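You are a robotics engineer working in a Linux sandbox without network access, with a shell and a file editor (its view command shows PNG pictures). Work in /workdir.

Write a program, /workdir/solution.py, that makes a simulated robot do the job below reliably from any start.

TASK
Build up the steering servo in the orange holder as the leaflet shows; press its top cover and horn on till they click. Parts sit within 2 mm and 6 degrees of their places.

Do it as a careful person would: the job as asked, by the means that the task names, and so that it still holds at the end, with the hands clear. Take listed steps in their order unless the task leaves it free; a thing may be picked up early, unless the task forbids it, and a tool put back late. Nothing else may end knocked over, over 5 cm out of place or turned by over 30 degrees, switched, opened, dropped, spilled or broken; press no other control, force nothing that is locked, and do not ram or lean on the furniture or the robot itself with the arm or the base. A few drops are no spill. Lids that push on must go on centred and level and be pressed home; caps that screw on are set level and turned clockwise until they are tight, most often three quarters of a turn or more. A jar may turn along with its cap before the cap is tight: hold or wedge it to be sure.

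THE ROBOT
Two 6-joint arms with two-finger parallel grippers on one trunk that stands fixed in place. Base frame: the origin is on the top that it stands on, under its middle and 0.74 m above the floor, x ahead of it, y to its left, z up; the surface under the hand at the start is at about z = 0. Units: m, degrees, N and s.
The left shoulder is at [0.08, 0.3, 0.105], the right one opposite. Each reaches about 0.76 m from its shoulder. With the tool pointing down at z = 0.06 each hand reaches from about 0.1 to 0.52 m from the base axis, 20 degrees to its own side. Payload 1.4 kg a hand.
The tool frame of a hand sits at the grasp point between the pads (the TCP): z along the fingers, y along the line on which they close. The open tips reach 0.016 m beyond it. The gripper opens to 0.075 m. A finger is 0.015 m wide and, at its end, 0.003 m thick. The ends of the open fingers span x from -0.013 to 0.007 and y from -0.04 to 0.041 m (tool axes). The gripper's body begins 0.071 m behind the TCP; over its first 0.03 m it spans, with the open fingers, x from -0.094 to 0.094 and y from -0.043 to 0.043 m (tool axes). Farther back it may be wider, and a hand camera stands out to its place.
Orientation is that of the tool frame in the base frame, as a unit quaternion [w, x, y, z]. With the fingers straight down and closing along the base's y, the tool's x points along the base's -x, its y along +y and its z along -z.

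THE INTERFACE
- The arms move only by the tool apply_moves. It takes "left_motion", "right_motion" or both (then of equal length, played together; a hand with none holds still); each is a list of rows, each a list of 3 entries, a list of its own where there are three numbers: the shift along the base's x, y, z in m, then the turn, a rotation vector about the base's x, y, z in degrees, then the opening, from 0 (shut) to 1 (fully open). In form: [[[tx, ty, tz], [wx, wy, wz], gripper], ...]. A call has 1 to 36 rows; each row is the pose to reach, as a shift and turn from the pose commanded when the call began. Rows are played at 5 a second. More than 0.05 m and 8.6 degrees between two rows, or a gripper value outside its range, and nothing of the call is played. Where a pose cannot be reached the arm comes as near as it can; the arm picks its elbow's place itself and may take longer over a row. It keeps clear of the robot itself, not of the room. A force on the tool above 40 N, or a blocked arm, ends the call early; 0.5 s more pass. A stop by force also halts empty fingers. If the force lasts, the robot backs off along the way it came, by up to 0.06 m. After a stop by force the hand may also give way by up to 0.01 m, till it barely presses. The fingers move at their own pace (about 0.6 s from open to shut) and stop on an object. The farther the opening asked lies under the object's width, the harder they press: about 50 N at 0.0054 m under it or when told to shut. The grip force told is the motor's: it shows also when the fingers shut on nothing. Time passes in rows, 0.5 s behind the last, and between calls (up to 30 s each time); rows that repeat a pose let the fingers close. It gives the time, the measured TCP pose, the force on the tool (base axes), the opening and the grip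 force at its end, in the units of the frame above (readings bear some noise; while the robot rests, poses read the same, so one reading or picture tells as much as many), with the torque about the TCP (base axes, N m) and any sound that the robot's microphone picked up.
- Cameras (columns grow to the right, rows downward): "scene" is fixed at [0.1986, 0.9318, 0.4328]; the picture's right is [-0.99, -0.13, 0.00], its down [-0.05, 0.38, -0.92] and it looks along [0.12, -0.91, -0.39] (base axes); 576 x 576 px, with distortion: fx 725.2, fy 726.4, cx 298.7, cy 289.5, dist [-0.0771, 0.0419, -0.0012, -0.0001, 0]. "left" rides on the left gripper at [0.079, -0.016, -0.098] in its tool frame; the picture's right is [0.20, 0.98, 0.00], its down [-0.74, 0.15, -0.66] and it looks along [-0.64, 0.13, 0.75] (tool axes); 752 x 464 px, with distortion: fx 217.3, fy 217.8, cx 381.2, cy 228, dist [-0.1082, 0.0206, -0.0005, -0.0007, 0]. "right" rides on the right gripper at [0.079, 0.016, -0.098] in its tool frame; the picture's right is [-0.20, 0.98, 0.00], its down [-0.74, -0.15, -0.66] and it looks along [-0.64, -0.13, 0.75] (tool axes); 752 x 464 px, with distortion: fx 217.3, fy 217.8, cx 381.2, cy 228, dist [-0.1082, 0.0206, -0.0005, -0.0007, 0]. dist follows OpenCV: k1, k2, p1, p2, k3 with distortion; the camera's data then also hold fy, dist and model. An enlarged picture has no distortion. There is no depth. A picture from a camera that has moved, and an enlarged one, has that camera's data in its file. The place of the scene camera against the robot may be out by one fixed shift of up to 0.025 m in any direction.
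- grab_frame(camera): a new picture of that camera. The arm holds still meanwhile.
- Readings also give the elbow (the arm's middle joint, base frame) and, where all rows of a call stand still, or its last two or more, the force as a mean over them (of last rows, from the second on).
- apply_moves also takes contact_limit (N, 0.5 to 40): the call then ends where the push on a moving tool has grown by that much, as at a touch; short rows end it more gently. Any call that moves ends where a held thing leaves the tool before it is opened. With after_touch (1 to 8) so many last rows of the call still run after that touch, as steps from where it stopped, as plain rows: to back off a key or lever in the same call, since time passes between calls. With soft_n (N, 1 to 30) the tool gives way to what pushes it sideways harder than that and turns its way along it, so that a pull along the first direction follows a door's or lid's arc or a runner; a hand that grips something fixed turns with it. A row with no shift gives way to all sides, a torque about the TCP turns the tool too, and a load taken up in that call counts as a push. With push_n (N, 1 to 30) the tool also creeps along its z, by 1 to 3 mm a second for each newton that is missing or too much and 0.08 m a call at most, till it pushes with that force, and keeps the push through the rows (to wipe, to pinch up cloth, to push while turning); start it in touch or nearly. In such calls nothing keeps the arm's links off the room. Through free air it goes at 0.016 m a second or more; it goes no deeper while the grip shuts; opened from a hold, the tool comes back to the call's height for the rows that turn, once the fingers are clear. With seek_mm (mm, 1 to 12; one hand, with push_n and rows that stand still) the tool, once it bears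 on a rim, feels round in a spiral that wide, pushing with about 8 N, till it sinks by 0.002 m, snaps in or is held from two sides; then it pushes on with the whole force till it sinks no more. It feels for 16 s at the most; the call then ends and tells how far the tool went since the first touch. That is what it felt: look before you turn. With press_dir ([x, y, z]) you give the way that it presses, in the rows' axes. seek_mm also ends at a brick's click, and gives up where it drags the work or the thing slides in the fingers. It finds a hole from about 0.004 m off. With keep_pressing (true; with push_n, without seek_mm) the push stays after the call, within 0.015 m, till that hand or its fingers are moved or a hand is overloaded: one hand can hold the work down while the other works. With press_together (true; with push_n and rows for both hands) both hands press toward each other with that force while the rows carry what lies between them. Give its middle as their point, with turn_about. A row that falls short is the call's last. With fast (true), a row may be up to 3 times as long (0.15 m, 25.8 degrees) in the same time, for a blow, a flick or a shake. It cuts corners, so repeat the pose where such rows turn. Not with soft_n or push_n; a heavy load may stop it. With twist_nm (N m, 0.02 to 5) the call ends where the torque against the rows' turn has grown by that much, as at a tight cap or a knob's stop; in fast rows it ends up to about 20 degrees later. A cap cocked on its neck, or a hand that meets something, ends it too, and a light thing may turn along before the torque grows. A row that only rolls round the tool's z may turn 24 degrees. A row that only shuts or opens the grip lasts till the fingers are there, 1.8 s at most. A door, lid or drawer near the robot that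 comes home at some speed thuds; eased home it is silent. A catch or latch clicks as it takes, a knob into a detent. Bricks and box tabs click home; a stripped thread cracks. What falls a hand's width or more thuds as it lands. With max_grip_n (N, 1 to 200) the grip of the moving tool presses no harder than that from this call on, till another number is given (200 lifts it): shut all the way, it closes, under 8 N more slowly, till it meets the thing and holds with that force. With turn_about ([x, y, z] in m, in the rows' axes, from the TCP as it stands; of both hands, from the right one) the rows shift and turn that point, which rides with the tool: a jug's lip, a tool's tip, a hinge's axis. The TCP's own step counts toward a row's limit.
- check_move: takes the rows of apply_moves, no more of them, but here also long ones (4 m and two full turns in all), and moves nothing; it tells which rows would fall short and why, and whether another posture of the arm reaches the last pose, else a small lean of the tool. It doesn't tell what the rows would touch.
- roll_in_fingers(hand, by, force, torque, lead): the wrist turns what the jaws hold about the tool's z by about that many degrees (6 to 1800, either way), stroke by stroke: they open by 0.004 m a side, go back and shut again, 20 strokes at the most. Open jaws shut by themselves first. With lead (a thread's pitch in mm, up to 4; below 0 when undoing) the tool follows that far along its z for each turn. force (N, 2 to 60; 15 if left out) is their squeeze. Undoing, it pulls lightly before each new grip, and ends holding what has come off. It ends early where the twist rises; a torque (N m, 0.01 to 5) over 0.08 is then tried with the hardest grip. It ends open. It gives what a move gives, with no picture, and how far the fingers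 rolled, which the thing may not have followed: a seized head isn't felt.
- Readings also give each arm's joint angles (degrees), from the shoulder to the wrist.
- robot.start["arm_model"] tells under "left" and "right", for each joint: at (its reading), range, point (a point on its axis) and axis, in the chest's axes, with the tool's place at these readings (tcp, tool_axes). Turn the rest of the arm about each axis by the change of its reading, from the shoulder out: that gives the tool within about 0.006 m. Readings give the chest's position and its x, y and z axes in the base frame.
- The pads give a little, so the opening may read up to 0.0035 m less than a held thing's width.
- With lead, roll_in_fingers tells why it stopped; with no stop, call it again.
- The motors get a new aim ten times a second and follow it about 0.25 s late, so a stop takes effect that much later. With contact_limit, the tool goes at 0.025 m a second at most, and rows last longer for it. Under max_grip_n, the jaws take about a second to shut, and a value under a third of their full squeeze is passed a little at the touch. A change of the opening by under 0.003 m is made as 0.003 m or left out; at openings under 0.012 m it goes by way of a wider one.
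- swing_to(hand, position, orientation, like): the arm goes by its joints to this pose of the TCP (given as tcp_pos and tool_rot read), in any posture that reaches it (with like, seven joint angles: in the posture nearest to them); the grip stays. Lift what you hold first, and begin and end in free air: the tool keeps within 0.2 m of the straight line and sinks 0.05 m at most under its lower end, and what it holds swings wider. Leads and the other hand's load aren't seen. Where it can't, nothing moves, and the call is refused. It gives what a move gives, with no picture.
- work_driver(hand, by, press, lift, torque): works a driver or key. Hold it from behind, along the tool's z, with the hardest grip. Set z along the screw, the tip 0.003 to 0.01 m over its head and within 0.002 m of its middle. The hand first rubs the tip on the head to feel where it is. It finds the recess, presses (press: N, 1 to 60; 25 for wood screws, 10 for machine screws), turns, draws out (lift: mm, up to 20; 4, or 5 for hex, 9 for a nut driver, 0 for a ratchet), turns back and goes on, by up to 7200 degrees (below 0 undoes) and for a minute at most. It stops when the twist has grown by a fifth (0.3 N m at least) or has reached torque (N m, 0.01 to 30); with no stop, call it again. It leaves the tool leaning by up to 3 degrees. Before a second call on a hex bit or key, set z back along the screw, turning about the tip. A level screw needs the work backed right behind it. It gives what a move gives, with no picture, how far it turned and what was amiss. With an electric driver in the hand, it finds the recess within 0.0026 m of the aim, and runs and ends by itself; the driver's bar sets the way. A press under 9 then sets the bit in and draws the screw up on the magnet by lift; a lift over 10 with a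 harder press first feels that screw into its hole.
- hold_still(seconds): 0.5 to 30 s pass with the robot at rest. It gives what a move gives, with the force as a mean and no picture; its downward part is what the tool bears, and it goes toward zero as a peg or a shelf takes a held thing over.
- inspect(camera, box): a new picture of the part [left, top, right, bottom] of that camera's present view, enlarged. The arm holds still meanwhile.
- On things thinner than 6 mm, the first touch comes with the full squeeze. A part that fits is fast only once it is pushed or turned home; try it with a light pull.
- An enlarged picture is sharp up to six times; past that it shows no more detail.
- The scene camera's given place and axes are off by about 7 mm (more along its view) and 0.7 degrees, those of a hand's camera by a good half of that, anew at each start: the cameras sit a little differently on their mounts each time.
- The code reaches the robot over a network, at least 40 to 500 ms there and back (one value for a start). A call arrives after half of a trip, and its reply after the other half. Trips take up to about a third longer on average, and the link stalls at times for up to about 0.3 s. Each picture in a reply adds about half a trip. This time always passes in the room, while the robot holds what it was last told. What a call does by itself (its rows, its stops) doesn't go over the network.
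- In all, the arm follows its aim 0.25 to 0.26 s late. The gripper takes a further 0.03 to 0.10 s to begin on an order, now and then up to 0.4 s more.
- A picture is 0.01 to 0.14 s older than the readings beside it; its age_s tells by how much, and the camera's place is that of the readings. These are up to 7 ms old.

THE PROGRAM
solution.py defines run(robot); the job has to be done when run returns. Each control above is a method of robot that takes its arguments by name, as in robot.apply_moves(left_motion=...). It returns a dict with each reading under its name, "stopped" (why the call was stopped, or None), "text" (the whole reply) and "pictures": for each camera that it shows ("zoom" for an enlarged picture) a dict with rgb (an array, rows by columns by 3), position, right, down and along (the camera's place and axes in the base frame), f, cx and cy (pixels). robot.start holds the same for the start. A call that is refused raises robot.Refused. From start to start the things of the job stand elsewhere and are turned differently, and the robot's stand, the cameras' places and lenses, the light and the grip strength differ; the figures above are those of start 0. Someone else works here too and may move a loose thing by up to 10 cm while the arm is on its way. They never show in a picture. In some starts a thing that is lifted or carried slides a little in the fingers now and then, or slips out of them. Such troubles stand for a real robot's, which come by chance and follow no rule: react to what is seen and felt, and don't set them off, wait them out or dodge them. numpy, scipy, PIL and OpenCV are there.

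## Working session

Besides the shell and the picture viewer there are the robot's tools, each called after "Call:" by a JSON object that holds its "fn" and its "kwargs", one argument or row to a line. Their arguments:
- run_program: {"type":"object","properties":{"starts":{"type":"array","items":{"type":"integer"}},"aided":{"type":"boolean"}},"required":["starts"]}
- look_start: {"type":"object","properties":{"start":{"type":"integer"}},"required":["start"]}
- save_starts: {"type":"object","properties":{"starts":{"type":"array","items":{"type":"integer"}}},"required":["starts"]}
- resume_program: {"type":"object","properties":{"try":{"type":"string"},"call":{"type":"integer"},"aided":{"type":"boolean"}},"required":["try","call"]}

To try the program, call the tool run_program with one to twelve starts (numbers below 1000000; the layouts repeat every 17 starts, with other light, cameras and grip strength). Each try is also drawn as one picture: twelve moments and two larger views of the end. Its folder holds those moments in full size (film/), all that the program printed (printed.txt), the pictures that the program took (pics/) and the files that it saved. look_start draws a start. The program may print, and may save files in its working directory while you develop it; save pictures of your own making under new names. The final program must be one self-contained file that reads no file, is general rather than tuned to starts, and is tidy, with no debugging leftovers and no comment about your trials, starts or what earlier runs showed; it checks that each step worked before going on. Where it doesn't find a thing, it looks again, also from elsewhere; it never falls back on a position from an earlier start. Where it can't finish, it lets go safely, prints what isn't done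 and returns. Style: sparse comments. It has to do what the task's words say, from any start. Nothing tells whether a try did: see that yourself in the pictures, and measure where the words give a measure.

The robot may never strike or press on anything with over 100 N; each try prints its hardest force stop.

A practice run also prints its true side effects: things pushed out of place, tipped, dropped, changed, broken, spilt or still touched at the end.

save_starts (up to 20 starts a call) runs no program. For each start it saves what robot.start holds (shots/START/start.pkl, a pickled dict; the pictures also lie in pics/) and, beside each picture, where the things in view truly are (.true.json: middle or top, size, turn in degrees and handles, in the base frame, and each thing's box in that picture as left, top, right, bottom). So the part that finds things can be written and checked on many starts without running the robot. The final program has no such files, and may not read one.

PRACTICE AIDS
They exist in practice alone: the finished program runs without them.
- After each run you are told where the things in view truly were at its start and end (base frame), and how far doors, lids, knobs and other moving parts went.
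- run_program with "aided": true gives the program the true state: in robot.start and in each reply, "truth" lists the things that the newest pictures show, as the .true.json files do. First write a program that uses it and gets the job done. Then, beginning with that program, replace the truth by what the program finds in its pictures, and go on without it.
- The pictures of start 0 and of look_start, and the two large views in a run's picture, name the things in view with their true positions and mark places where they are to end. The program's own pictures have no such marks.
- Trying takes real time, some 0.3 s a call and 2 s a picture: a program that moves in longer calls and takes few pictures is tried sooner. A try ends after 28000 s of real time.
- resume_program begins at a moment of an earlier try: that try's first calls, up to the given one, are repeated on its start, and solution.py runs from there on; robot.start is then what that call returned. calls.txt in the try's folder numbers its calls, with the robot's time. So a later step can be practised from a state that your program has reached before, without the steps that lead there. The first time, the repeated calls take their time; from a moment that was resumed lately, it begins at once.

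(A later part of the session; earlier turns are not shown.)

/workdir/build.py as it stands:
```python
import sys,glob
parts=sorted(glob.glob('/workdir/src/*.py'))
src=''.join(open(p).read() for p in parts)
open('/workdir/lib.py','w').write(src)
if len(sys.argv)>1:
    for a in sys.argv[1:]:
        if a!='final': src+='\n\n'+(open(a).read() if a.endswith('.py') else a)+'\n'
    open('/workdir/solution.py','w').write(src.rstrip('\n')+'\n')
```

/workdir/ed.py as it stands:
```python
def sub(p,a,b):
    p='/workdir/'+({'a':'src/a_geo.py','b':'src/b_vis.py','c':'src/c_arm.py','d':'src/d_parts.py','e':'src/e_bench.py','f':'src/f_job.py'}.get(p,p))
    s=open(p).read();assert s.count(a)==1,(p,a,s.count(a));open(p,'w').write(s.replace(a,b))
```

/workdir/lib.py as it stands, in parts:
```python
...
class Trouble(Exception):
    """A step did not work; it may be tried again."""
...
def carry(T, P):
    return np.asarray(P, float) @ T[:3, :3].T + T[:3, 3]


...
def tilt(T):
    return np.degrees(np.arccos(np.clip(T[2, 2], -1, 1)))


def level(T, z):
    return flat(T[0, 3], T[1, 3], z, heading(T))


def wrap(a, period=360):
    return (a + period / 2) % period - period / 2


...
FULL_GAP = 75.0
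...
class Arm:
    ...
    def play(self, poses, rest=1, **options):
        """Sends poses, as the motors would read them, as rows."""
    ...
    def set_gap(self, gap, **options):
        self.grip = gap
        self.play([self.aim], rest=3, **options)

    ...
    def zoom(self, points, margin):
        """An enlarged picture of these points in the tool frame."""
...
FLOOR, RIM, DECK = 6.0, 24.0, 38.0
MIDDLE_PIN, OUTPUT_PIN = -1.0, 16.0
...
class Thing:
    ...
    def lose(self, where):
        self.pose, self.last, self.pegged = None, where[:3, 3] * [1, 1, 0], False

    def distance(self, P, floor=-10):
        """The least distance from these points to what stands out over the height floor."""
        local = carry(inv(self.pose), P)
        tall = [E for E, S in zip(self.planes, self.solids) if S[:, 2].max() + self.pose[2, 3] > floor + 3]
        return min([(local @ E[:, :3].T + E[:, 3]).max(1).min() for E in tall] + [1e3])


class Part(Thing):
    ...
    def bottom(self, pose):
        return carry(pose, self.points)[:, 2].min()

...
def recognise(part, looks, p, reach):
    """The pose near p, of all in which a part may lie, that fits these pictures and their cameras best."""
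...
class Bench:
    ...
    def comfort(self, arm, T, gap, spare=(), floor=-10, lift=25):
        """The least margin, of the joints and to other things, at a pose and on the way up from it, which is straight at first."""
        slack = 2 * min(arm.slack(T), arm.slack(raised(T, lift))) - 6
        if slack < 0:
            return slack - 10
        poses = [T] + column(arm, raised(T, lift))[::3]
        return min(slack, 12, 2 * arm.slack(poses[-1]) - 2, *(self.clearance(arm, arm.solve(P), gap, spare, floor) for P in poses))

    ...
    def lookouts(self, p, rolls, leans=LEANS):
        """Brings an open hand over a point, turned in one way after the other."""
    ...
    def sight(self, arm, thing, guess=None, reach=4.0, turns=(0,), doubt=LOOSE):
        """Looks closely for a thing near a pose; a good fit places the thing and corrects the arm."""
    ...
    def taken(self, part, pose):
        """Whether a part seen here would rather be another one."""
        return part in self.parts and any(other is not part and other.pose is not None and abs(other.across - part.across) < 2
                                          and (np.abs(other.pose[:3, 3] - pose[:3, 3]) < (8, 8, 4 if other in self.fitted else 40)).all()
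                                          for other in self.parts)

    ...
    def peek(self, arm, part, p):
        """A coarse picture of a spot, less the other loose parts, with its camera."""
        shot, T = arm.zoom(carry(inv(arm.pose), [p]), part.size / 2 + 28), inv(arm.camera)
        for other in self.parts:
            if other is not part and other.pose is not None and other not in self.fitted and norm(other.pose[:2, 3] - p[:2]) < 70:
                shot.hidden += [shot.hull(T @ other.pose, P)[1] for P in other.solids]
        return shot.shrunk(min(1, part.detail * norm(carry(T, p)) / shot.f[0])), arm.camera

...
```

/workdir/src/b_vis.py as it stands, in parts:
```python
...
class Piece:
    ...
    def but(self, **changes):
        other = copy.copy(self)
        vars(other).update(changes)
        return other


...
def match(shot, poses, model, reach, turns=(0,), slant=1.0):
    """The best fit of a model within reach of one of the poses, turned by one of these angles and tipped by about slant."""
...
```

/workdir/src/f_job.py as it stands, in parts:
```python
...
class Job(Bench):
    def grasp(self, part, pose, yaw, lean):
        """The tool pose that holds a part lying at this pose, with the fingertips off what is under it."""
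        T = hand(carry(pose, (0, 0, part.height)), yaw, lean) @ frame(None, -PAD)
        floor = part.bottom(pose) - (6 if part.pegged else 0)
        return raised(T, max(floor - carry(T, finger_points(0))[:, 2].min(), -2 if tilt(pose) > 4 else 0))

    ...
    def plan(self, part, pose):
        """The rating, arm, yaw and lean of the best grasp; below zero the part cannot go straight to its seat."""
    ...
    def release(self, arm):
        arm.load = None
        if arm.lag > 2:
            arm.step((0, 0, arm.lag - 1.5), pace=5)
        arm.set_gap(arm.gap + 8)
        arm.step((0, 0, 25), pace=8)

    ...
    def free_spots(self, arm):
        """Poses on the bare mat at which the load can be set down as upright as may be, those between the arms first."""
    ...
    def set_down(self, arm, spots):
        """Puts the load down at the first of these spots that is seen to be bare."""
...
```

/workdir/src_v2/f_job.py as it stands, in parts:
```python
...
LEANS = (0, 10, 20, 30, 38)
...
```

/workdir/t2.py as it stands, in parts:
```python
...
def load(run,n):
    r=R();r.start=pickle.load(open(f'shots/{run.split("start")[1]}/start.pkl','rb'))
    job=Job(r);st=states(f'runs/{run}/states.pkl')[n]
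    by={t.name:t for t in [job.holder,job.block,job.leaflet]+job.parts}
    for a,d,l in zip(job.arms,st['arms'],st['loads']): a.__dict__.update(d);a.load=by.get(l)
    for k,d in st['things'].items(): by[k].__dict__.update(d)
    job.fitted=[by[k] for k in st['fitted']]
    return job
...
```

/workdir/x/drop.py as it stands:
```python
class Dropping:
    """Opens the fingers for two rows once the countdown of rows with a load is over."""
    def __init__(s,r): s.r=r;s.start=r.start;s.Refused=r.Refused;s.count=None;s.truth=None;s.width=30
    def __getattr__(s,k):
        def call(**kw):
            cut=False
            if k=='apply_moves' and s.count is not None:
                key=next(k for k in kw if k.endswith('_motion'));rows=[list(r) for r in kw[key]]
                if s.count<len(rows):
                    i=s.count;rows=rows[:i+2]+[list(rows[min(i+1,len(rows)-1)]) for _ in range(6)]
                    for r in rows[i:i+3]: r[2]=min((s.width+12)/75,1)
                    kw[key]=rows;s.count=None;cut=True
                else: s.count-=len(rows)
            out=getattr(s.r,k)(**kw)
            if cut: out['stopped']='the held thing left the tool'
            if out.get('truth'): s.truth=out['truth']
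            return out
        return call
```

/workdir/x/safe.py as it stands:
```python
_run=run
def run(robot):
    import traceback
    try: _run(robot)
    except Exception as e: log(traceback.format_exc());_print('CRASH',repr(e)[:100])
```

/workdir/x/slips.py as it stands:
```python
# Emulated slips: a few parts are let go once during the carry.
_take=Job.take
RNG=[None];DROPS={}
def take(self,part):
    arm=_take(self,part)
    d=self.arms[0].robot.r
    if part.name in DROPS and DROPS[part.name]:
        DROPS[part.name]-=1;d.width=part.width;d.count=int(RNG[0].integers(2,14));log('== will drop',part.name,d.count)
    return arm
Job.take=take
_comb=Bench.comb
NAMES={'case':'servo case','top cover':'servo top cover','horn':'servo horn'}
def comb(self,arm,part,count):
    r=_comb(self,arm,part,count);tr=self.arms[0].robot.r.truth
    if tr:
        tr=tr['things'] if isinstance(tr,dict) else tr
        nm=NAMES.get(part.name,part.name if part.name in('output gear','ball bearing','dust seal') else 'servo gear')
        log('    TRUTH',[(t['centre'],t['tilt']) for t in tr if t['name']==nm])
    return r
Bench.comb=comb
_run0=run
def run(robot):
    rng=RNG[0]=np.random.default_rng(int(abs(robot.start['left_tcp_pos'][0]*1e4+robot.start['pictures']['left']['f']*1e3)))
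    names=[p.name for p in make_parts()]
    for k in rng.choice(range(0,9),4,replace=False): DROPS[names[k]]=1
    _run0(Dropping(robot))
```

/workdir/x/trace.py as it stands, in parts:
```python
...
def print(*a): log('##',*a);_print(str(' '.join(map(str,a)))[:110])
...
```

```bash
cd /workdir && grep -A400 "top cover slipped" runs/028_start27/log.txt | grep -v -E "peek|holder|peg block|  r[0-9]" | cut -c1-170 | head -90
```

```text
  ! set_down the top cover slipped out of the fingers f187 q=0.94 n=262 [body:0.90 bore:1.00 inner:0.95 outer:1.00]
## the top cover slipped out of the fingers
    combing [305.78 -66.49   0.  ] call 517
    examined [303.26 -67.79  14.34] -> [299.54 -66.84  13.76] q 0.85 m 98 (299.6,-66.8,-0.7 yaw -13.0 tilt 0.2)
    comb True (299.5,-66.8,0.0 yaw -13.0 tilt 0.0)
    TRUTH [([0.31, -0.066, 0.015], 0)]
== plan top cover (299.5,-66.8,0.0 yaw -13.0 tilt 0.0) -89.8 left [-13.03   8.  ] call 543
  l top cover ok (300.2,-67.9,2.4 yaw -12.8 tilt 0.3) f193 q=0.94 n=174 [body:0.90 bore:0.87 inner:0.96 outer:1.00]
  l top cover ok (301.6,-66.2,1.1 yaw -12.8 tilt 0.3) f194 q=0.84 n=232 [body:0.82 bore:0.95 inner:0.65 outer:0.92]
  l top cover ok (302.1,-66.4,0.0 yaw -13.0 tilt 0.4) f195 q=0.77 n=205 [body:0.70 bore:0.91 inner:0.50 outer:0.94]
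  l top cover ok (302.1,-66.3,-0.1 yaw -12.9 tilt 0.3) f196 q=0.80 n=214 [body:0.74 bore:1.00 inner:0.50 outer:0.95]
    took [ 4.42 -0.02 29.47] gap 31.5 call 554
== plan top cover (250.0,-0.0,0.0 yaw -29.9 tilt 0.0) 22.8 right [150.14  40.  ] call 554
    set down
== plan top cover (250.0,-0.0,0.0 yaw -29.9 tilt 0.0) 22.8 right [150.14  40.  ] call 575
  r top cover ok (245.7,-4.4,0.3 yaw -30.2 tilt 0.3) f198 q=0.91 n=240 [body:0.96 bore:0.91 inner:0.50 outer:0.94]
  r top cover ok (248.4,-3.0,0.3 yaw -30.0 tilt 0.9) f199 q=0.87 n=263 [body:0.73 bore:1.00 inner:1.00 outer:1.00]
  r top cover ok (250.5,-2.8,-0.8 yaw -30.2 tilt 0.4) f200 q=0.83 n=260 [body:0.68 bore:0.93 inner:0.78 outer:1.00]
  r top cover ok (251.0,-3.1,0.2 yaw -30.4 tilt 0.3) f201 q=0.88 n=267 [body:0.88 bore:0.60 inner:0.64 outer:0.99]
    took [13.14 -0.01 25.59] gap 31.5 call 586
    load [12.59 -0.02 25.56] change [-0.41  0.01  0.38 -0.36 -0.1  -0.17] f203 q=0.76 n=198 [body:0.59 bore:0.97 inner:0.47 outer:1.00] gap 31.5
    at [ 3.15  0.58 17.92] tilt 1.4 lag 4.1 f 0.7
    at [-1.84 -1.71 -7.98] tilt 1.0 lag -3.6 f -0.1
    at [1.28 1.63 1.22] tilt 0.3 lag -2.4 f 0.9
    at [ 0.28  0.68 -1.15] tilt 0.2 lag -3.8 f 0.2
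    at [0.44 0.79 3.19] tilt 0.2 lag -0.1 f 0.1
    at [-0.07  0.43 -2.34] tilt 0.3 lag -2.5 f 0.0
    at [-0.91 -0.35 -0.34] tilt 0.2 lag -1.5 f -0.3
    at [-0.8  -0.71 -1.9 ] tilt 0.3 lag -3.1 f 0.2
    at [0.08 1.11 0.95] tilt 0.2 lag -1.4 f 0.3
    at [ 1.22 -0.25  1.41] tilt 0.1 lag -0.5 f -0.3
    at [-0.77 -1.3  -2.15] tilt 0.2 lag -3.2 f -0.3
    at [ 0.88 -0.27  1.12] tilt 0.2 lag -1.1 f 0.2
    lower, call 615
    at [ 0.15 -0.69 33.15] tilt 0.1 lag -2.4 f -0.2
    at [ 0.25 -0.7  25.86] tilt 0.2 lag -2.4 f 0.5
    at [ 0.17 -0.75 20.54] tilt 0.2 lag -1.1 f -0.1
    at [ 0.47 -0.66 14.05] tilt 0.4 lag -0.6 f -0.3
    at [-0.11 -0.77  7.58] tilt 0.2 lag -0.5 f 0.8
    at [-1.29 -0.57  2.65] tilt 0.2 lag 1.0 f 1.7
    at [-1.09 -0.54  2.57] tilt 0.2 lag 5.0 f 2.1
    load [12.89  0.05 25.23] change [ 0.44 -0.06  0.06 -0.1  -0.06 -0.11] f223 q=0.62 n=158 [body:0.50 bore:0.71 inner:0.25 outer:0.85] gap 31.5
    lowered True
    pressed False [-1.2 -1.3  1.3] lag 5.4
## the top cover does not go home
== plan top cover (249.9,0.0,0.0 yaw -90.8 tilt 0.0) 27.2 left [-90.76   0.  ] call 663
    set down
== plan top cover (249.9,0.0,0.0 yaw -90.8 tilt 0.0) 27.2 left [-90.76   0.  ] call 683
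  l top cover ok (253.8,4.7,0.9 yaw -89.7 tilt 0.0) f225 q=0.92 n=169 [body:0.89 bore:0.56 inner:1.00 outer:1.00]
  l top cover ok (254.7,3.4,1.5 yaw -89.5 tilt 0.1) f226 q=0.89 n=251 [body:0.85 bore:0.87 inner:0.91 outer:0.95]
  l top cover ok (254.9,3.2,-0.6 yaw -89.5 tilt 0.0) f227 q=0.90 n=254 [body:0.88 bore:0.83 inner:0.98 outer:0.92]
  l top cover ok (254.3,3.0,0.5 yaw -89.7 tilt 0.1) f228 q=0.89 n=252 [body:0.84 bore:0.87 inner:1.00 outer:0.94]
  l top cover ok (253.5,2.5,0.1 yaw -89.7 tilt 0.1) f229 q=0.87 n=247 [body:0.84 bore:0.78 inner:0.95 outer:0.92]
  l top cover ok (253.5,2.6,0.1 yaw -89.8 tilt 0.1) f230 q=0.84 n=236 [body:0.76 bore:0.91 inner:0.93 outer:0.92]
    took [ 2.3   0.02 29.23] gap 31.5 call 698
    load [ 2.8  -0.11 28.68] change [-0.49 -0.14  0.55 -0.02  0.14  0.25] f232 q=0.87 n=191 [body:0.75 bore:0.83 inner:1.00 outer:0.95] gap 31.5
    at [ 0.93  1.3  18.75] tilt 0.7 lag -0.6 f 0.0
    at [-1.83 -2.1   0.22] tilt 0.6 lag -0.4 f 0.2
    at [ 0.27 -0.69 -0.32] tilt 0.5 lag -0.7 f 0.6
    at [-0.94 -0.62 -0.02] tilt 0.4 lag -0.7 f -0.3
    at [-0.9  -0.11  0.57] tilt 0.4 lag -0.2 f -0.3
    at [ 0.25 -0.73 -0.47] tilt 0.1 lag -0.9 f 0.0
    at [ 0.61  0.15 -0.06] tilt 0.1 lag -0.8 f 0.1
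    lower, call 715
    at [ 0.59  0.78 34.25] tilt 0.2 lag 0.0 f 0.7
    at [ 0.85 -0.12 26.8 ] tilt 0.1 lag -1.3 f 0.6
    at [ 0.84 -0.11 21.22] tilt 0.2 lag 0.1 f 0.5
    at [ 0.73  0.33 16.87] tilt 0.4 lag 1.9 f 0.3
    at [ 0.14 -0.27 11.38] tilt 0.5 lag 2.2 f -0.5
    at [-0.21  0.59  6.24] tilt 0.7 lag 2.6 f 0.5
    at [-0.61  0.16  2.46] tilt 0.7 lag 3.8 f 2.5
    load [ 3.65 -0.58 27.88] change [-0.84 -0.48  0.8  -0.54  0.59  0.23] f247 q=0.87 n=185 [body:0.95 bore:0.57 inner:0.78 outer:0.86] gap 31.5
    lowered True
    >> call 740 ['heard: snap'] [0.3926, 0.1661, 0.0711] 0.0315
    pressed True [-2.4  0.6 -0.7] lag 2.7
== plan dust seal (374.9,322.4,20.0 yaw -158.5 tilt 0.0) 33.4 left [64.05  0.  ] call 744
  l dust seal ok (374.4,321.7,17.9 yaw -158.2 tilt 0.2) f249 q=0.98 n=119 [lip:0.90 rim:1.00]
  l dust seal ok (374.6,322.7,18.5 yaw -157.9 tilt 0.4) f250 q=0.96 n=125 [lip:0.83 rim:1.00]
  l dust seal ok (374.5,322.3,19.2 yaw -157.3 tilt 0.3) f251 q=0.96 n=129 [lip:0.87 rim:0.99]
    took [ 1.73  0.   12.37] gap 15.3 call 755
    load [ 2.13  0.19 11.69] change [ 0.43  0.12  0.67 -0.59  0.65 -0.41] f253 q=0.90 n=89 [lip:0.70 rim:0.98] gap 15.3
    at [-0.38 -0.54 15.97] tilt 1.1 lag -0.3 f -0.4
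    at [-1.01  0.36  1.53] tilt 0.4 lag 1.3 f 0.1
    at [-0.29 -0.15  1.56] tilt 0.3 lag 2.7 f 0.0
    lower, call 764
    at [ 0.14 -0.45  6.3 ] tilt 0.3 lag 3.1 f 1.0
    at [ 0.22 -0.36  4.89] tilt 0.5 lag 7.9 f 7.2
    load [ 2.5  -0.03 11.22] change [ 0.13  0.4   0.47 -0.88 -0.58  0.28] f259 q=0.76 n=69 [lip:0.40 rim:0.92] gap 15.3
    lowered True
  l dust seal ok (382.8,157.7,76.3 yaw -0.7 tilt 0.2) f261 q=0.81 n=69 [lip:0.34 rim:0.91]
```

```bash
cd /workdir && python3 - <<'E'
from ed import sub
# soft seal
sub('d','''    rough: its outlines from any side; rests: the tilts at which it lies still.
''','''    rough: its outlines from any side; rests: the tilts at which it lies still; give: how far a light grip squashes it.
''')
sub('d','''rough, rests, peg=None, leeway=0, period=360, clicks=False):''','''rough, rests,
                 peg=None, leeway=0, period=360, clicks=False, give=0):''')
sub('d','''        self.rough, self.rests, self.peg, self.leeway, self.clicks = rough, rests, peg, leeway, clicks
''','''        self.rough, self.rests, self.peg, self.leeway, self.clicks, self.give = rough, rests, peg, leeway, clicks, give
''')
sub('d','''peg=(52, 26), seat=(OUTPUT_PIN, DECK + 29)),''','''peg=(52, 26), seat=(OUTPUT_PIN, DECK + 29), give=3),''')
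sub('d','''    def yaw(self, pose):''','''    def gripped(self, gap):
        """Its outlines between fingers with this gap."""
        squash = [1, min((gap + 0.8) / self.width, 1) if self.give else 1, 1]
        return [p.but(P=carry(inv(self.held), carry(self.held, p.P) * squash)) for p in self.model]

    def yaw(self, pose):''')
sub('c','''    def correct(self, fit''','''    @property
    def dropped(self):
        """Whether the fingers have shut where the load should be."""
        return self.load is not None and self.gap < self.load.width - self.load.give - 4

    def sees(self, p):
        x, y, z = carry(inv(self.camera), p)
        return z > max(40, abs(x) / 2, abs(y) / 1.2)

    def correct(self, fit''')
sub('c','''            if self.load and self.grip < self.load.width and self.gap < self.load.width - 4:''','''            if self.dropped:''')
sub('f','''        arm.set_gap(0, max_grip_n=part.force)
        if abs(arm.gap + 1 - part.width) > (3 if part.tumbled else 1.6):''','''        arm.set_gap(0, max_grip_n=2 if part.give and not part.pegged else part.force)
        if abs(arm.gap + 1 + part.give / 2 - part.width) > (3 if part.tumbled else 1.6) + part.give / 2:''')
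sub('f','''        arm.load = part
        fit = match(shot, [inv(arm.mount) @ part.held], part.model, 3, slant=3)''','''        arm.load, model = part, part.gripped(arm.gap)
        fit = match(shot, [inv(arm.mount) @ part.held], model, 3, slant=3)''')
sub('f','''other = match(shot, tipped, part.model, 8,''','''other = match(shot, tipped, model, 8,''')
sub('f','''            part = arm.load
            if part and arm.gap < part.width - 4:
                arm.load = None
                part.lose(arm.pose @ part.held)
''','''            if arm.dropped:
                arm.load.lose(arm.pose @ arm.load.held)
                arm.load = None
''')
# out of view
sub('e','''        shot = arm.zoom(carry(inv(arm.pose) @ guess, thing.points), reach + 3)
''','''        if not arm.sees(guess[:3, 3]):
            return None
        shot = arm.zoom(carry(inv(arm.pose) @ guess, thing.points), reach + 3)
''')
sub('e','''norm(thing.pose[:2, 3] - p[:2]) < reach:''','''norm(thing.pose[:2, 3] - p[:2]) < reach and arm.sees(thing.pose[:3, 3]):''')
sub('f','''            except Trouble as trouble:''','''            except (Trouble, ValueError, cv2.error) as trouble:''')
# line of sight
sub('e','''    def room(self, arm, way, steps):''','''    def in_sight(self, arm, T, p, thing):
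        """Whether, from this pose of the hand, nothing else stands before a thing at a point."""
        ray = (T @ arm.mount)[:3, 3] - p
        ray = p + np.arange(25, 101, 10)[:, None] * ray / norm(ray)
        return all(other.distance(ray) > 5 for other in self.things if other is not thing)

    def room(self, arm, way, steps):''')
sub('e','''    def lookouts(self, p, rolls, leans=LEANS):
        """Brings an open hand over a point, turned in one way after the other."""''','''    def lookouts(self, p, rolls, leans=LEANS, part=None):
        """Brings an open hand over a point, turned in one way after the other; only where a part there would be in sight."""''')
sub('e','''                if self.comfort(arm, T, FULL_GAP, lift=0) > 2:''','''                if self.comfort(arm, T, FULL_GAP, lift=0) > 2 and (not part or self.in_sight(arm, T, p, part)):''')
sub('e','''self.lookouts(p, (0, 80, -80), LEANS[2:]):''','''self.lookouts(p, (0, 80, -80), LEANS[2:], part):''')
sub('f','''                take, yaw = max((self.comfort(arm, self.grasp(part, pose, a, lean), part.opening, spare, floor)
                                 - 0.005 * abs(wrap(a - ahead)), a) for a in yaws)
''','''                take, yaw = max((self.access(arm, part, pose, a, lean) - 0.005 * abs(wrap(a - ahead)), a) for a in yaws)
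''')
sub('f','''        floor, square, askew, options = part.bottom(pose), part.yaw(pose), tilt(pose) > 4, []
        spare = [part] + (self.fitted if floor > DECK - 3 else [])
''','''        square, askew, options = part.yaw(pose), tilt(pose) > 4, []
''')
sub('f','''    def best_seating(self''','''    def access(self, arm, part, pose, yaw, lean):
        """The margin of a grasp, less if the camera cannot watch it."""
        T, floor = self.grasp(part, pose, yaw, lean), part.bottom(pose)
        margin = self.comfort(arm, T, part.opening, [part] + (self.fitted if floor > DECK - 3 else []), floor)
        return margin if margin < -5 or self.in_sight(arm, T, carry(pose, part.middle), part) else -5 + 0.1 * margin

    def best_seating(self''')
sub('f','''if take <= -4:''','''if take <= -10:''')
# thresholds
sub('e','''        findings = [f for p in spots for f in [recognise(part, [self.peek(arm, part, p)], p, 20)] if not self.taken(part, f.pose)]
        for _ in range(3):
            best = max(findings, key=lambda f: f.merit, default=None)
            if best is None or best.quality < 0.55:
                break
''','''        findings = [recognise(part, [self.peek(arm, part, p)], p, 20) for p in spots]
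        findings = [f for f in findings if f.quality > 0.45 and f.merit > (20 if count < 30 else 9) and not self.taken(part, f.pose)]
        for _ in range(3):
            if not findings:
                break
            best = max(findings, key=lambda f: f.merit)
''')
sub('e','''            if found.quality > (0.64 if count < 50 else 0.56) and not''','''            if found.quality > 0.54 and found.merit > (27 if count < 50 else 20) and not''')
# spots
sub('f','''        part = arm.load
        for pose in itertools.islice(spots, 5):
            goal''','''        part, covered = arm.load, []
        for pose in itertools.islice((T for T in spots if all(norm(T[:2, 3] - p) > 35 for p in covered)), 8):
            goal''')
sub('f','''                self.release(arm)
                return
        raise Trouble(f'there is no room''','''                self.release(arm)
                return
            covered.append(pose[:2, 3])
        raise Trouble(f'there is no room''')
sub('f','''        self.set_down(arm, (pose for pose in self.free_spots(arm) if self.plan(part, level(pose, 0))[0] > 5))
''','''        self.set_down(arm, (pose for least, most in ((25, 40), (5, 200)) for pose in itertools.islice(self.free_spots(arm), most)
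                            if self.plan(part, level(pose, 0))[0] > least))
''')
E
python3 build.py; grep -h "peek" runs/028_start*/log.txt | awk '{for(i=1;i<=NF;i++) if($i=="m") print $(i-1), $(i+1)}' | python3 -c "
import sys,numpy as np
a=np.array([[float(x) for x in l.split()] for l in sys.stdin]);print(np.histogram(a[:,1],[0,9,15,20,25,30,40,60,200]))"; grep -h -B3 -A1 "examined" runs/02[67]*/log.txt | grep -E "examined" | cut -c1-130 | head -30; sed -n '/def set_down/,/def mount/p' src/f_job.py
```

```text
(array([ 54,  91,  39,  61,  37,  40, 116,  96]), array([  0,   9,  15,  20,  25,  30,  40,  60, 200]))
    examined [206.81  25.44  14.53] -> [205.38  25.28  14.99] q 0.79 m 72 (234.9,21.8,14.6 yaw -98.1 tilt 89.3)
    examined [185.31   9.47  30.92] -> [184.93   7.83  31.11] q 0.96 m 96 (184.8,7.8,1.4 yaw 31.1 tilt 0.2)
    examined [216.53   1.33  21.73] -> [216.23  -3.56  15.56] q 0.72 m 63 (233.4,20.8,14.7 yaw -35.2 tilt 88.4)
    examined [214.34   1.99  21.55] -> [216.41  -3.43  15.63] q 0.70 m 61 (233.6,20.8,14.9 yaw -35.2 tilt 88.6)
    examined [215.36   2.41  21.49] -> [216.36  -3.44  15.35] q 0.68 m 61 (234.4,20.2,14.3 yaw 143.9 tilt 88.0)
    examined [218.03  -0.99  16.76] -> [217.25  18.56  18.57] q 0.70 m 58 (234.3,43.0,18.8 yaw -39.4 tilt 90.5)
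    examined [196.71   6.58  24.26] -> [197.54 -15.4   30.65] q 0.94 m 96 (197.6,-15.4,0.9 yaw -119.5 tilt 0.1)
    examined [ 201.01 -161.34   30.36] -> [ 202.34 -160.4    29.07] q 0.87 m 74 (202.0,-160.3,-0.7 yaw -58.1 tilt 0.7)
    examined [165.6   72.45  29.45] -> [165.68  71.98  30.52] q 0.99 m 114 (165.7,72.0,0.8 yaw -50.9 tilt 0.0)
    examined [ 241.27 -184.85   -2.32] -> [ 238.76 -178.27    1.05] q 0.93 m 90 (238.7,-178.3,-4.5 yaw -0.3 tilt 0.5)
    examined [448.64 235.21  10.93] -> [452.43 236.16   4.21] q 0.70 m 63 (452.4,236.2,-0.3 yaw 0.3 tilt 0.0)
    examined [279.09 -41.57  13.38] -> [278.67 -41.88  14.23] q 0.85 m 99 (278.6,-41.9,-0.3 yaw 73.2 tilt 0.2)
    examined [360.05  76.98   3.99] -> [359.35  77.08   5.41] q 0.93 m 88 (359.3,77.1,-0.1 yaw -0.1 tilt 0.1)
    examined [350.23 273.71   0.49] -> [350.04 273.78   1.53] q 0.95 m 45 (350.0,273.8,-0.5 yaw -0.1 tilt 0.0)
    examined [350.07 273.58   0.81] -> [349.95 274.25   2.16] q 0.94 m 45 (350.0,274.3,0.2 yaw -0.1 tilt 0.1)
    examined [350.14 273.69   1.01] -> [349.96 274.26   2.19] q 0.94 m 44 (350.0,274.3,0.2 yaw 0.0 tilt 0.1)
    examined [350.23 273.65   0.6 ] -> [350.15 273.83   1.56] q 0.96 m 46 (350.2,273.8,-0.4 yaw -0.1 tilt 0.0)
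    examined [350.13 273.65   0.94] -> [350.16 273.88   1.49] q 0.96 m 46 (350.2,273.9,-0.5 yaw 0.1 tilt 0.0)
    examined [349.31 273.79   0.87] -> [348.99 274.43   2.12] q 0.95 m 45 (349.0,274.4,0.1 yaw -0.1 tilt 0.1)
    examined [349.34 273.81   0.6 ] -> [349.02 274.41   2.17] q 0.95 m 46 (349.0,274.4,0.2 yaw -0.0 tilt 0.1)
    examined [349.26 273.84   0.73] -> [349.06 274.45   2.19] q 0.95 m 46 (349.1,274.5,0.2 yaw -0.2 tilt 0.1)
    examined [348.75 273.83   0.74] -> [348.48 274.43   2.15] q 0.95 m 46 (348.5,274.4,0.2 yaw -0.1 tilt 0.1)
    examined [348.82 273.78   0.49] -> [348.46 274.43   2.26] q 0.95 m 46 (348.5,274.4,0.3 yaw 0.1 tilt 0.1)
    examined [347.88 274.24   0.91] -> [347.57 274.87   2.22] q 0.95 m 46 (347.6,274.9,0.2 yaw 0.0 tilt 0.1)
    def set_down(self, arm, spots):
        """Puts the load down at the first of these spots that is seen to be bare."""
        part, covered = arm.load, []
        for pose in itertools.islice((T for T in spots if all(norm(T[:2, 3] - p) > 35 for p in covered)), 8):
            goal = pose @ inv(part.held)
            self.travel(arm, column(arm, goal)[-1])
            if View(arm).cover(pose[None, :3, 3] * [1, 1, 0], np.r_[ring(20, 0), ring(45, 0)])[0] < 0.1:
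                self.orient(arm, pose[:3, 3])
                arm.line(raised(goal, 18), pace=15)
                self.touch_down(arm, 40)
                if part.tumbled:
                    part.lose(pose)
                else:
                    part.pose = level(pose, 0)
                self.release(arm)
                return
            covered.append(pose[:2, 3])
        raise Trouble(f'there is no room for the {part.name}')

    def mount(self, part):
```

```bash
cd /workdir && python3 - <<'E'
from ed import sub
sub('c','''    def set_gap(self, gap, **options):
        self.grip = gap
        self.play([self.aim], rest=3, **options)''','''    def set_gap(self, gap, force=40):
        self.grip = gap
        self.play([self.aim], rest=3, max_grip_n=force)''')
sub('f','''arm.set_gap(0, max_grip_n=2 if''','''arm.set_gap(0, 2 if''')
sub('f','''                if not (part.tumbled and attempt):
''','''                if not (part.tumbled and attempt) and self.in_sight(arm, arm.pose, carry(part.pose, part.middle), part):
''')
E
python3 build.py x/trace.py x/drop.py x/slips.py x/safe.py
```

```text
(no output)
```

Call:
{"fn": "run_program", "kwargs": {
  "starts": [34,35,36,37,38,39,40,41,42,43],
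  "aided": true
}}

```text
start 34: the program ran to its end; ended at 794 s after 675 calls; force stops 0; side effects: none; picture: runs/033_start34/film.png
truly, at the start (base frame, m): servo case middle [0.268, -0.006, 0.03], turned 123.0 degrees; servo gear middle [0.356, 0.273, 0.024], turned -123.0 degrees; servo gear middle [0.413, 0.36, 0.025], turned -123.0 degrees; servo gear middle [0.457, 0.331, 0.025], turned -123.0 degrees; output gear middle [0.385, 0.317, 0.034], turned -123.0 degrees; ball bearing middle [0.428, 0.288, 0.023], turned -123.0 degrees; dust seal middle [0.399, 0.245, 0.022], turned -123.0 degrees; servo top cover middle [0.221, -0.107, 0.015], turned 56.0 degrees; servo horn middle [0.324, 0.209, 0.006], turned -69.0 degrees; peg block middle [0.406, 0.302, 0.013], turned -123.0 degrees; notebook middle [0.191, -0.438, 0.007], turned -143.0 degrees; leaflet middle [0.562, 0.001, 0.133], turned -126.0 degrees
truly, at the end (base frame, m): servo case middle [0.319, 0.099, 0.036], turned -135.0 degrees; output gear middle [0.307, 0.087, 0.071], turned 84.0 degrees; dust seal middle [0.308, 0.088, 0.075], turned -26.0 degrees; servo top cover middle [0.319, 0.099, 0.059], turned -135.0 degrees; servo horn middle [0.307, 0.087, 0.082], turned 0.0 degrees; notebook middle [0.191, -0.438, 0.007], turned -143.0 degrees; peg block middle [0.406, 0.302, 0.013], turned -124.0 degrees
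the black gear slipped out of the fingers
the ball bearing slipped out of the fingers
the dust seal slipped out of the fingers
the horn slipped out of the fingers
The servo is built.

start 35: the program ran to its end; ended at 1121 s after 724 calls; force stops 0; side effects: none; picture: runs/033_start35/film.png
truly, at the start (base frame, m): servo case middle [0.358, 0.303, 0.03], turned 70.0 degrees; servo gear middle [0.451, 0.209, 0.024], turned -109.0 degrees; servo gear middle [0.485, 0.307, 0.025], turned -109.0 degrees; servo gear middle [0.534, 0.29, 0.025], turned -109.0 degrees; output gear middle [0.468, 0.258, 0.034], turned -109.0 degrees; ball bearing middle [0.517, 0.241, 0.023], turned -109.0 degrees; dust seal middle [0.5, 0.192, 0.022], turned -109.0 degrees; servo top cover middle [0.178, 0.117, 0.015], turned -44.0 degrees; servo horn middle [0.464, 0.093, 0.006], turned -31.0 degrees; peg block middle [0.492, 0.25, 0.013], turned -109.0 degrees; notebook middle [0.191, -0.438, 0.007], turned -143.0 degrees; leaflet middle [0.496, -0.098, 0.133], turned -132.0 degrees
truly, at the end (base frame, m): servo case middle [0.318, 0.099, 0.036], turned -135.0 degrees; dust seal middle [0.307, 0.087, 0.075], turned 122.0 degrees; servo top cover middle [0.318, 0.099, 0.059], turned -135.0 degrees; servo horn middle [0.307, 0.088, 0.082], turned -91.0 degrees; notebook middle [0.191, -0.438, 0.007], turned -143.0 degrees; peg block middle [0.492, 0.25, 0.013], turned -109.0 degrees; leaflet middle [0.496, -0.098, 0.133], turned -132.0 degrees
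the case slipped out of the fingers
the brass gear slipped out of the fingers
the ball bearing slipped out of the fingers
the dust seal slipped out of the fingers
the dust seal slipped out of the fingers
the dust seal slipped out of the fingers
the left arm cannot get there
the dust seal is not down on its seat
the horn is not where it was
The servo is built.

start 36: the program ran to its end; ended at 1138 s after 739 calls; force stops 0; side effects: none; picture: runs/033_start36/film.png
truly, at the start (base frame, m): servo case middle [0.416, -0.355, 0.03], turned -92.0 degrees; servo gear middle [0.13, -0.004, 0.024], turned -125.0 degrees; servo gear middle [0.19, 0.081, 0.025], turned -125.0 degrees; servo gear middle [0.233, 0.051, 0.025], turned -125.0 degrees; output gear middle [0.16, 0.039, 0.034], turned -125.0 degrees; ball bearing middle [0.202, 0.008, 0.023], turned -125.0 degrees; dust seal middle [0.172, -0.034, 0.022], turned -125.0 degrees; servo top cover middle [0.26, -0.313, 0.015], turned 149.0 degrees; servo horn middle [0.331, -0.232, 0.006], turned -75.0 degrees; parts bin middle [0.605, 0.315, 0.063], turned -86.0 degrees; leaflet middle [0.579, -0.127, 0.133], turned -81.0 degrees; peg block middle [0.181, 0.024, 0.013], turned -125.0 degrees; thumb nut middle [0.32, 0.665, 0.006], turned -90.0 degrees; notebook middle [0.595, -0.625, 0.007], turned -98.0 degrees; thumb nut middle [0.27, 0.665, 0.006], turned -90.0 degrees; white body shell middle [0.605, 0.671, 0.043], turned 90.0 degrees
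truly, at the end (base frame, m): servo case middle [0.305, -0.155, 0.036], turned -90.0 degrees; servo gear middle [0.305, -0.155, 0.048], turned 107.0 degrees; servo gear middle [0.305, -0.171, 0.053], turned 147.0 degrees; servo gear middle [0.306, -0.154, 0.058], turned -33.0 degrees; output gear middle [0.305, -0.171, 0.071], turned 38.0 degrees; ball bearing middle [0.305, -0.171, 0.067], turned 74.0 degrees; dust seal middle [0.305, -0.172, 0.075], turned 59.0 degrees; servo top cover middle [0.305, -0.155, 0.059], turned -90.0 degrees; servo horn middle [0.305, -0.171, 0.082], turned -45.0 degrees; peg block middle [0.181, 0.024, 0.013], turned -125.0 degrees; leaflet middle [0.579, -0.127, 0.133], turned -81.0 degrees; parts bin middle [0.605, 0.315, 0.063], turned -86.0 degrees
the brass gear slipped out of the fingers
the black gear is not where it was
the black gear slipped out of the fingers
the top cover slipped out of the fingers
the dust seal slipped out of the fingers
the fingers missed the dust seal
the dust seal slipped out of the fingers
The servo is built.

start 37: the program ran to its end; ended at 793 s after 585 calls; force stops 0; side effects: none; picture: runs/033_start37/film.png
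truly, at the start (base frame, m): servo case middle [0.303, -0.019, 0.03], turned 35.0 degrees; servo gear middle [0.424, 0.221, 0.024], turned -130.0 degrees; servo gear middle [0.49, 0.301, 0.025], turned -130.0 degrees; servo gear middle [0.531, 0.268, 0.025], turned -130.0 degrees; output gear middle [0.457, 0.261, 0.034], turned -130.0 degrees; ball bearing middle [0.497, 0.228, 0.023], turned -130.0 degrees; dust seal middle [0.464, 0.188, 0.022], turned -130.0 degrees; servo top cover middle [0.18, 0.179, 0.015], turned 107.0 degrees; servo horn middle [0.185, -0.043, 0.006], turned -156.0 degrees; peg block middle [0.477, 0.245, 0.013], turned -130.0 degrees; notebook middle [0.191, -0.438, 0.007], turned -143.0 degrees; leaflet middle [0.521, -0.047, 0.133], turned -140.0 degrees
truly, at the end (base frame, m): servo case middle [0.319, 0.099, 0.036], turned -135.0 degrees; output gear middle [0.307, 0.087, 0.071], turned -11.0 degrees; dust seal middle [0.307, 0.088, 0.075], turned -170.0 degrees; servo top cover middle [0.319, 0.099, 0.059], turned -135.0 degrees; servo horn middle [0.307, 0.087, 0.082], turned 180.0 degrees; notebook middle [0.191, -0.438, 0.007], turned -143.0 degrees; peg block middle [0.477, 0.245, 0.013], turned -130.0 degrees; leaflet middle [0.521, -0.047, 0.133], turned -140.0 degrees
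the white gear slipped out of the fingers
the black gear slipped out of the fingers
the output gear slipped out of the fingers
the dust seal slipped out of the fingers
The servo is built.

start 38: the program ran to its end; ended at 478 s after 254 calls; force stops 0; side effects: none; picture: runs/033_start38/film.png
truly, at the start (base frame, m): servo case middle [0.207, 0.192, 0.03], turned 15.0 degrees; servo gear middle [0.458, 0.299, 0.024], turned -144.0 degrees; servo gear middle [0.542, 0.36, 0.025], turned -144.0 degrees; servo gear middle [0.573, 0.318, 0.025], turned -144.0 degrees; output gear middle [0.5, 0.33, 0.034], turned -144.0 degrees; ball bearing middle [0.531, 0.288, 0.023], turned -144.0 degrees; dust seal middle [0.489, 0.257, 0.022], turned -144.0 degrees; servo top cover middle [0.172, -0.079, 0.015], turned 51.0 degrees; servo horn middle [0.298, 0.036, 0.006], turned 21.0 degrees; peg block middle [0.515, 0.309, 0.013], turned -144.0 degrees; notebook middle [0.226, -0.403, 0.007], turned -143.0 degrees; leaflet middle [0.543, 0.045, 0.133], turned -126.0 degrees
truly, at the end (base frame, m): servo case middle [0.166, 0.258, 0.03], turned 8.0 degrees; servo gear middle [0.458, 0.299, 0.024], turned -144.0 degrees; servo gear middle [0.542, 0.36, 0.025], turned -144.0 degrees; servo gear middle [0.573, 0.318, 0.025], turned -144.0 degrees; output gear middle [0.5, 0.33, 0.034], turned -144.0 degrees; ball bearing middle [0.531, 0.288, 0.023], turned -144.0 degrees; dust seal middle [0.489, 0.257, 0.022], turned -144.0 degrees; servo top cover middle [0.172, -0.079, 0.015], turned 51.0 degrees; servo horn middle [0.298, 0.036, 0.006], turned 21.0 degrees; notebook middle [0.226, -0.403, 0.007], turned -143.0 degrees; peg block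 middle [0.515, 0.309, 0.013], turned -144.0 degrees; leaflet middle [0.543, 0.045, 0.133], turned -126.0 degrees
the case is not where it was
the case is out of reach
the case is out of reach
the case is out of reach
the case is out of reach
the case is out of reach
the case is out of reach
the case is out of reach
the case is out of reach
the case is out of reach
the case is out of reach
the case is out of reach
Not done: case, white gear, brass gear, black gear, output gear, ball bearing, top cover, dust seal, horn

start 39: the program ran to its end; ended at 1852 s after 1522 calls; force stops 0; side effects: none; picture: runs/033_start39/film.png
truly, at the start (base frame, m): servo case middle [0.271, 0.162, 0.03], turned -113.0 degrees; servo gear middle [0.487, 0.25, 0.024], turned -132.0 degrees; servo gear middle [0.557, 0.327, 0.025], turned -132.0 degrees; servo gear middle [0.595, 0.292, 0.025], turned -132.0 degrees; output gear middle [0.522, 0.289, 0.034], turned -132.0 degrees; ball bearing middle [0.56, 0.254, 0.023], turned -132.0 degrees; dust seal middle [0.525, 0.215, 0.022], turned -132.0 degrees; servo top cover middle [0.171, -0.094, 0.015], turned 84.0 degrees; servo horn middle [0.275, 0.046, 0.006], turned 101.0 degrees; notebook middle [0.262, -0.368, 0.007], turned -143.0 degrees; peg block middle [0.541, 0.271, 0.013], turned -132.0 degrees; leaflet middle [0.465, -0.055, 0.133], turned -132.0 degrees
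truly, at the end (base frame, m): servo case middle [0.382, 0.171, 0.051], turned -172.0 degrees; servo gear middle [0.387, 0.166, 0.062], turned -33.0 degrees; servo gear middle [0.557, 0.327, 0.025], turned -132.0 degrees; servo gear middle [0.595, 0.292, 0.025], turned -132.0 degrees; output gear middle [0.522, 0.289, 0.034], turned -132.0 degrees; ball bearing middle [0.56, 0.254, 0.023], turned -132.0 degrees; dust seal middle [0.525, 0.215, 0.022], turned -132.0 degrees; servo top cover middle [0.171, -0.094, 0.015], turned 84.0 degrees; servo horn middle [0.275, 0.046, 0.006], turned 101.0 degrees; notebook middle [0.262, -0.368, 0.007], turned -143.0 degrees; peg block middle [0.541, 0.271, 0.013], turned -132.0 degrees; leaflet middle [0.463, -0.053, 0.133], turned -133.0 degrees
the case slipped out of the fingers
the white gear slipped out of the fingers
the white gear does not go home
the white gear does not go home
the white gear does not go home
the white gear is not down on its seat
cannot get the fingers round the white gear
stopped in row 4 (left hand): the held thing left the tool; the commanded pose is now the measured one
the white gear slipped out of the fingers
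cannot find the white gear
cannot find the white gear
the fingers missed the white gear
cannot find the white gear
Not done: white gear, brass gear, black gear, output gear, ball bearing, top cover, dust seal, horn

start 40: the program ran to its end; ended at 268 s after 241 calls; force stops 0; side effects: none; picture: runs/033_start40/film.png
truly, at the start (base frame, m): servo case middle [0.129, -0.008, 0.03], turned -47.0 degrees; servo gear middle [0.523, 0.288, 0.024], turned -99.0 degrees; servo gear middle [0.539, 0.391, 0.025], turned -99.0 degrees; servo gear middle [0.591, 0.383, 0.025], turned -99.0 degrees; output gear middle [0.531, 0.34, 0.034], turned -99.0 degrees; ball bearing middle [0.583, 0.332, 0.023], turned -99.0 degrees; dust seal middle [0.575, 0.28, 0.022], turned -99.0 degrees; servo top cover middle [0.418, 0.073, 0.015], turned 28.0 degrees; servo horn middle [0.273, -0.001, 0.006], turned 103.0 degrees; notebook middle [0.262, -0.368, 0.007], turned -143.0 degrees; leaflet middle [0.501, -0.047, 0.133], turned -134.0 degrees
truly, at the end (base frame, m): servo case middle [0.389, 0.169, 0.036], turned -135.0 degrees; servo gear middle [0.39, 0.17, 0.048], turned -142.0 degrees; servo gear middle [0.378, 0.158, 0.053], turned -172.0 degrees; servo gear middle [0.59, 0.383, 0.025], turned -99.0 degrees; output gear middle [0.531, 0.34, 0.034], turned -99.0 degrees; ball bearing middle [0.583, 0.332, 0.023], turned -99.0 degrees; dust seal middle [0.575, 0.28, 0.022], turned -99.0 degrees; servo top cover middle [0.418, 0.073, 0.015], turned 28.0 degrees; servo horn middle [0.273, -0.001, 0.006], turned 103.0 degrees; notebook middle [0.262, -0.368, 0.007], turned -143.0 degrees; peg block middle [0.557, 0.336, 0.013], turned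 -99.0 degrees; leaflet middle [0.501, -0.047, 0.133], turned -134.0 degrees
the brass gear slipped out of the fingers
the black gear slipped out of the fingers
the peg block is not where it was
the peg block is not where it was
the peg block is not where it was
the peg block is not where it was
the peg block is not where it was
the peg block is not where it was
the peg block is not where it was
the peg block is not where it was
the peg block is not where it was
the peg block is not where it was
the peg block is not where it was
Not done: black gear, output gear, ball bearing, top cover, dust seal, horn

start 41: the program ran to its end; ended at 851 s after 356 calls; force stops 0; side effects: none; picture: runs/033_start41/film.png
truly, at the start (base frame, m): servo case middle [0.125, 0.073, 0.03], turned -23.0 degrees; servo gear middle [0.417, 0.356, 0.024], turned -155.0 degrees; servo gear middle [0.511, 0.4, 0.025], turned -155.0 degrees; servo gear middle [0.534, 0.353, 0.025], turned -155.0 degrees; output gear middle [0.464, 0.378, 0.034], turned -155.0 degrees; ball bearing middle [0.486, 0.331, 0.023], turned -155.0 degrees; dust seal middle [0.439, 0.309, 0.022], turned -155.0 degrees; servo top cover middle [0.285, 0.264, 0.015], turned 10.0 degrees; servo horn middle [0.283, 0.143, 0.006], turned -164.0 degrees; peg block middle [0.475, 0.355, 0.013], turned -155.0 degrees; notebook middle [0.226, -0.403, 0.007], turned -143.0 degrees; leaflet middle [0.5, 0.014, 0.133], turned -117.0 degrees
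truly, at the end (base frame, m): servo case middle [0.047, 0.076, 0.03], turned -25.0 degrees; servo gear middle [0.417, 0.356, 0.024], turned -155.0 degrees; servo gear middle [0.511, 0.4, 0.025], turned -155.0 degrees; servo gear middle [0.534, 0.353, 0.025], turned -155.0 degrees; output gear middle [0.464, 0.378, 0.034], turned -155.0 degrees; ball bearing middle [0.486, 0.331, 0.023], turned -155.0 degrees; dust seal middle [0.439, 0.309, 0.022], turned -155.0 degrees; servo top cover middle [0.285, 0.264, 0.015], turned 10.0 degrees; servo horn middle [0.283, 0.143, 0.006], turned -164.0 degrees; notebook middle [0.226, -0.403, 0.007], turned -143.0 degrees; peg block middle [0.475, 0.355, 0.013], turned -155.0 degrees; leaflet middle [0.5, 0.014, 0.133], turned -117.0 degrees
the case is not where it was
the case is out of reach
the case is out of reach
the case is out of reach
the case is out of reach
the case is out of reach
the case is out of reach
the case is out of reach
the case is out of reach
the case is out of reach
the case is out of reach
the case is out of reach
Not done: case, white gear, brass gear, black gear, output gear, ball bearing, top cover, dust seal, horn

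start 42: the program ran to its end; ended at 1016 s after 580 calls; force stops 0; side effects: none; picture: runs/033_start42/film.png
truly, at the start (base frame, m): servo case middle [0.208, -0.164, 0.03], turned -57.0 degrees; servo gear middle [0.29, 0.295, 0.024], turned -116.0 degrees; servo gear middle [0.335, 0.389, 0.025], turned -116.0 degrees; servo gear middle [0.382, 0.366, 0.025], turned -116.0 degrees; output gear middle [0.312, 0.342, 0.034], turned -116.0 degrees; ball bearing middle [0.359, 0.319, 0.023], turned -116.0 degrees; dust seal middle [0.336, 0.272, 0.022], turned -116.0 degrees; servo top cover middle [0.199, 0.052, 0.015], turned -50.0 degrees; servo horn middle [0.122, -0.047, 0.006], turned -65.0 degrees; peg block middle [0.336, 0.33, 0.013], turned -116.0 degrees; leaflet middle [0.548, 0.182, 0.133], turned -95.0 degrees; notebook middle [0.595, -0.325, 0.007], turned -98.0 degrees; parts bin middle [0.605, 0.615, 0.063], turned -86.0 degrees
truly, at the end (base frame, m): servo case middle [0.305, 0.145, 0.036], turned -90.0 degrees; output gear middle [0.305, 0.129, 0.071], turned -142.0 degrees; dust seal middle [0.305, 0.129, 0.075], turned -143.0 degrees; servo top cover middle [0.305, 0.145, 0.059], turned -90.0 degrees; servo horn middle [0.305, 0.129, 0.082], turned -91.0 degrees; peg block middle [0.336, 0.33, 0.013], turned -116.0 degrees; leaflet middle [0.548, 0.182, 0.133], turned -95.0 degrees; notebook middle [0.595, -0.325, 0.007], turned -98.0 degrees
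the case slipped out of the fingers
the black gear slipped out of the fingers
the output gear slipped out of the fingers
the dust seal slipped out of the fingers
The servo is built.

start 43: the program ran to its end; ended at 389 s after 234 calls; force stops 0; side effects: none; picture: runs/033_start43/film.png
truly, at the start (base frame, m): servo case middle [0.201, 0.176, 0.03], turned -179.0 degrees; servo gear middle [0.502, 0.33, 0.024], turned -154.0 degrees; servo gear middle [0.596, 0.375, 0.025], turned -154.0 degrees; servo gear middle [0.618, 0.328, 0.025], turned -154.0 degrees; output gear middle [0.549, 0.352, 0.034], turned -154.0 degrees; ball bearing middle [0.571, 0.305, 0.023], turned -154.0 degrees; dust seal middle [0.525, 0.283, 0.022], turned -154.0 degrees; servo top cover middle [0.254, -0.1, 0.015], turned 72.0 degrees; servo horn middle [0.35, 0.073, 0.006], turned 66.0 degrees; notebook middle [0.262, -0.368, 0.007], turned -143.0 degrees; leaflet middle [0.635, 0.088, 0.133], turned -132.0 degrees
truly, at the end (base frame, m): servo case middle [0.389, 0.17, 0.036], turned -135.0 degrees; servo gear middle [0.39, 0.17, 0.048], turned 142.0 degrees; servo gear middle [0.378, 0.158, 0.053], turned -119.0 degrees; servo gear middle [0.618, 0.328, 0.025], turned -154.0 degrees; output gear middle [0.549, 0.352, 0.034], turned -154.0 degrees; ball bearing middle [0.571, 0.305, 0.023], turned -154.0 degrees; dust seal middle [0.525, 0.283, 0.022], turned -154.0 degrees; servo top cover middle [0.254, -0.1, 0.015], turned 72.0 degrees; servo horn middle [0.35, 0.073, 0.006], turned 66.0 degrees; notebook middle [0.262, -0.368, 0.007], turned -143.0 degrees; peg block middle [0.56, 0.329, 0.013], turned -154.0 degrees
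the case slipped out of the fingers
the peg block is not where it was
the peg block is not where it was
the peg block is not where it was
the peg block is not where it was
the peg block is not where it was
the peg block is not where it was
the peg block is not where it was
the peg block is not where it was
the peg block is not where it was
the peg block is not where it was
the peg block is not where it was
the peg block is not where it was
Not done: black gear, output gear, ball bearing, top cover, dust seal, horn
```

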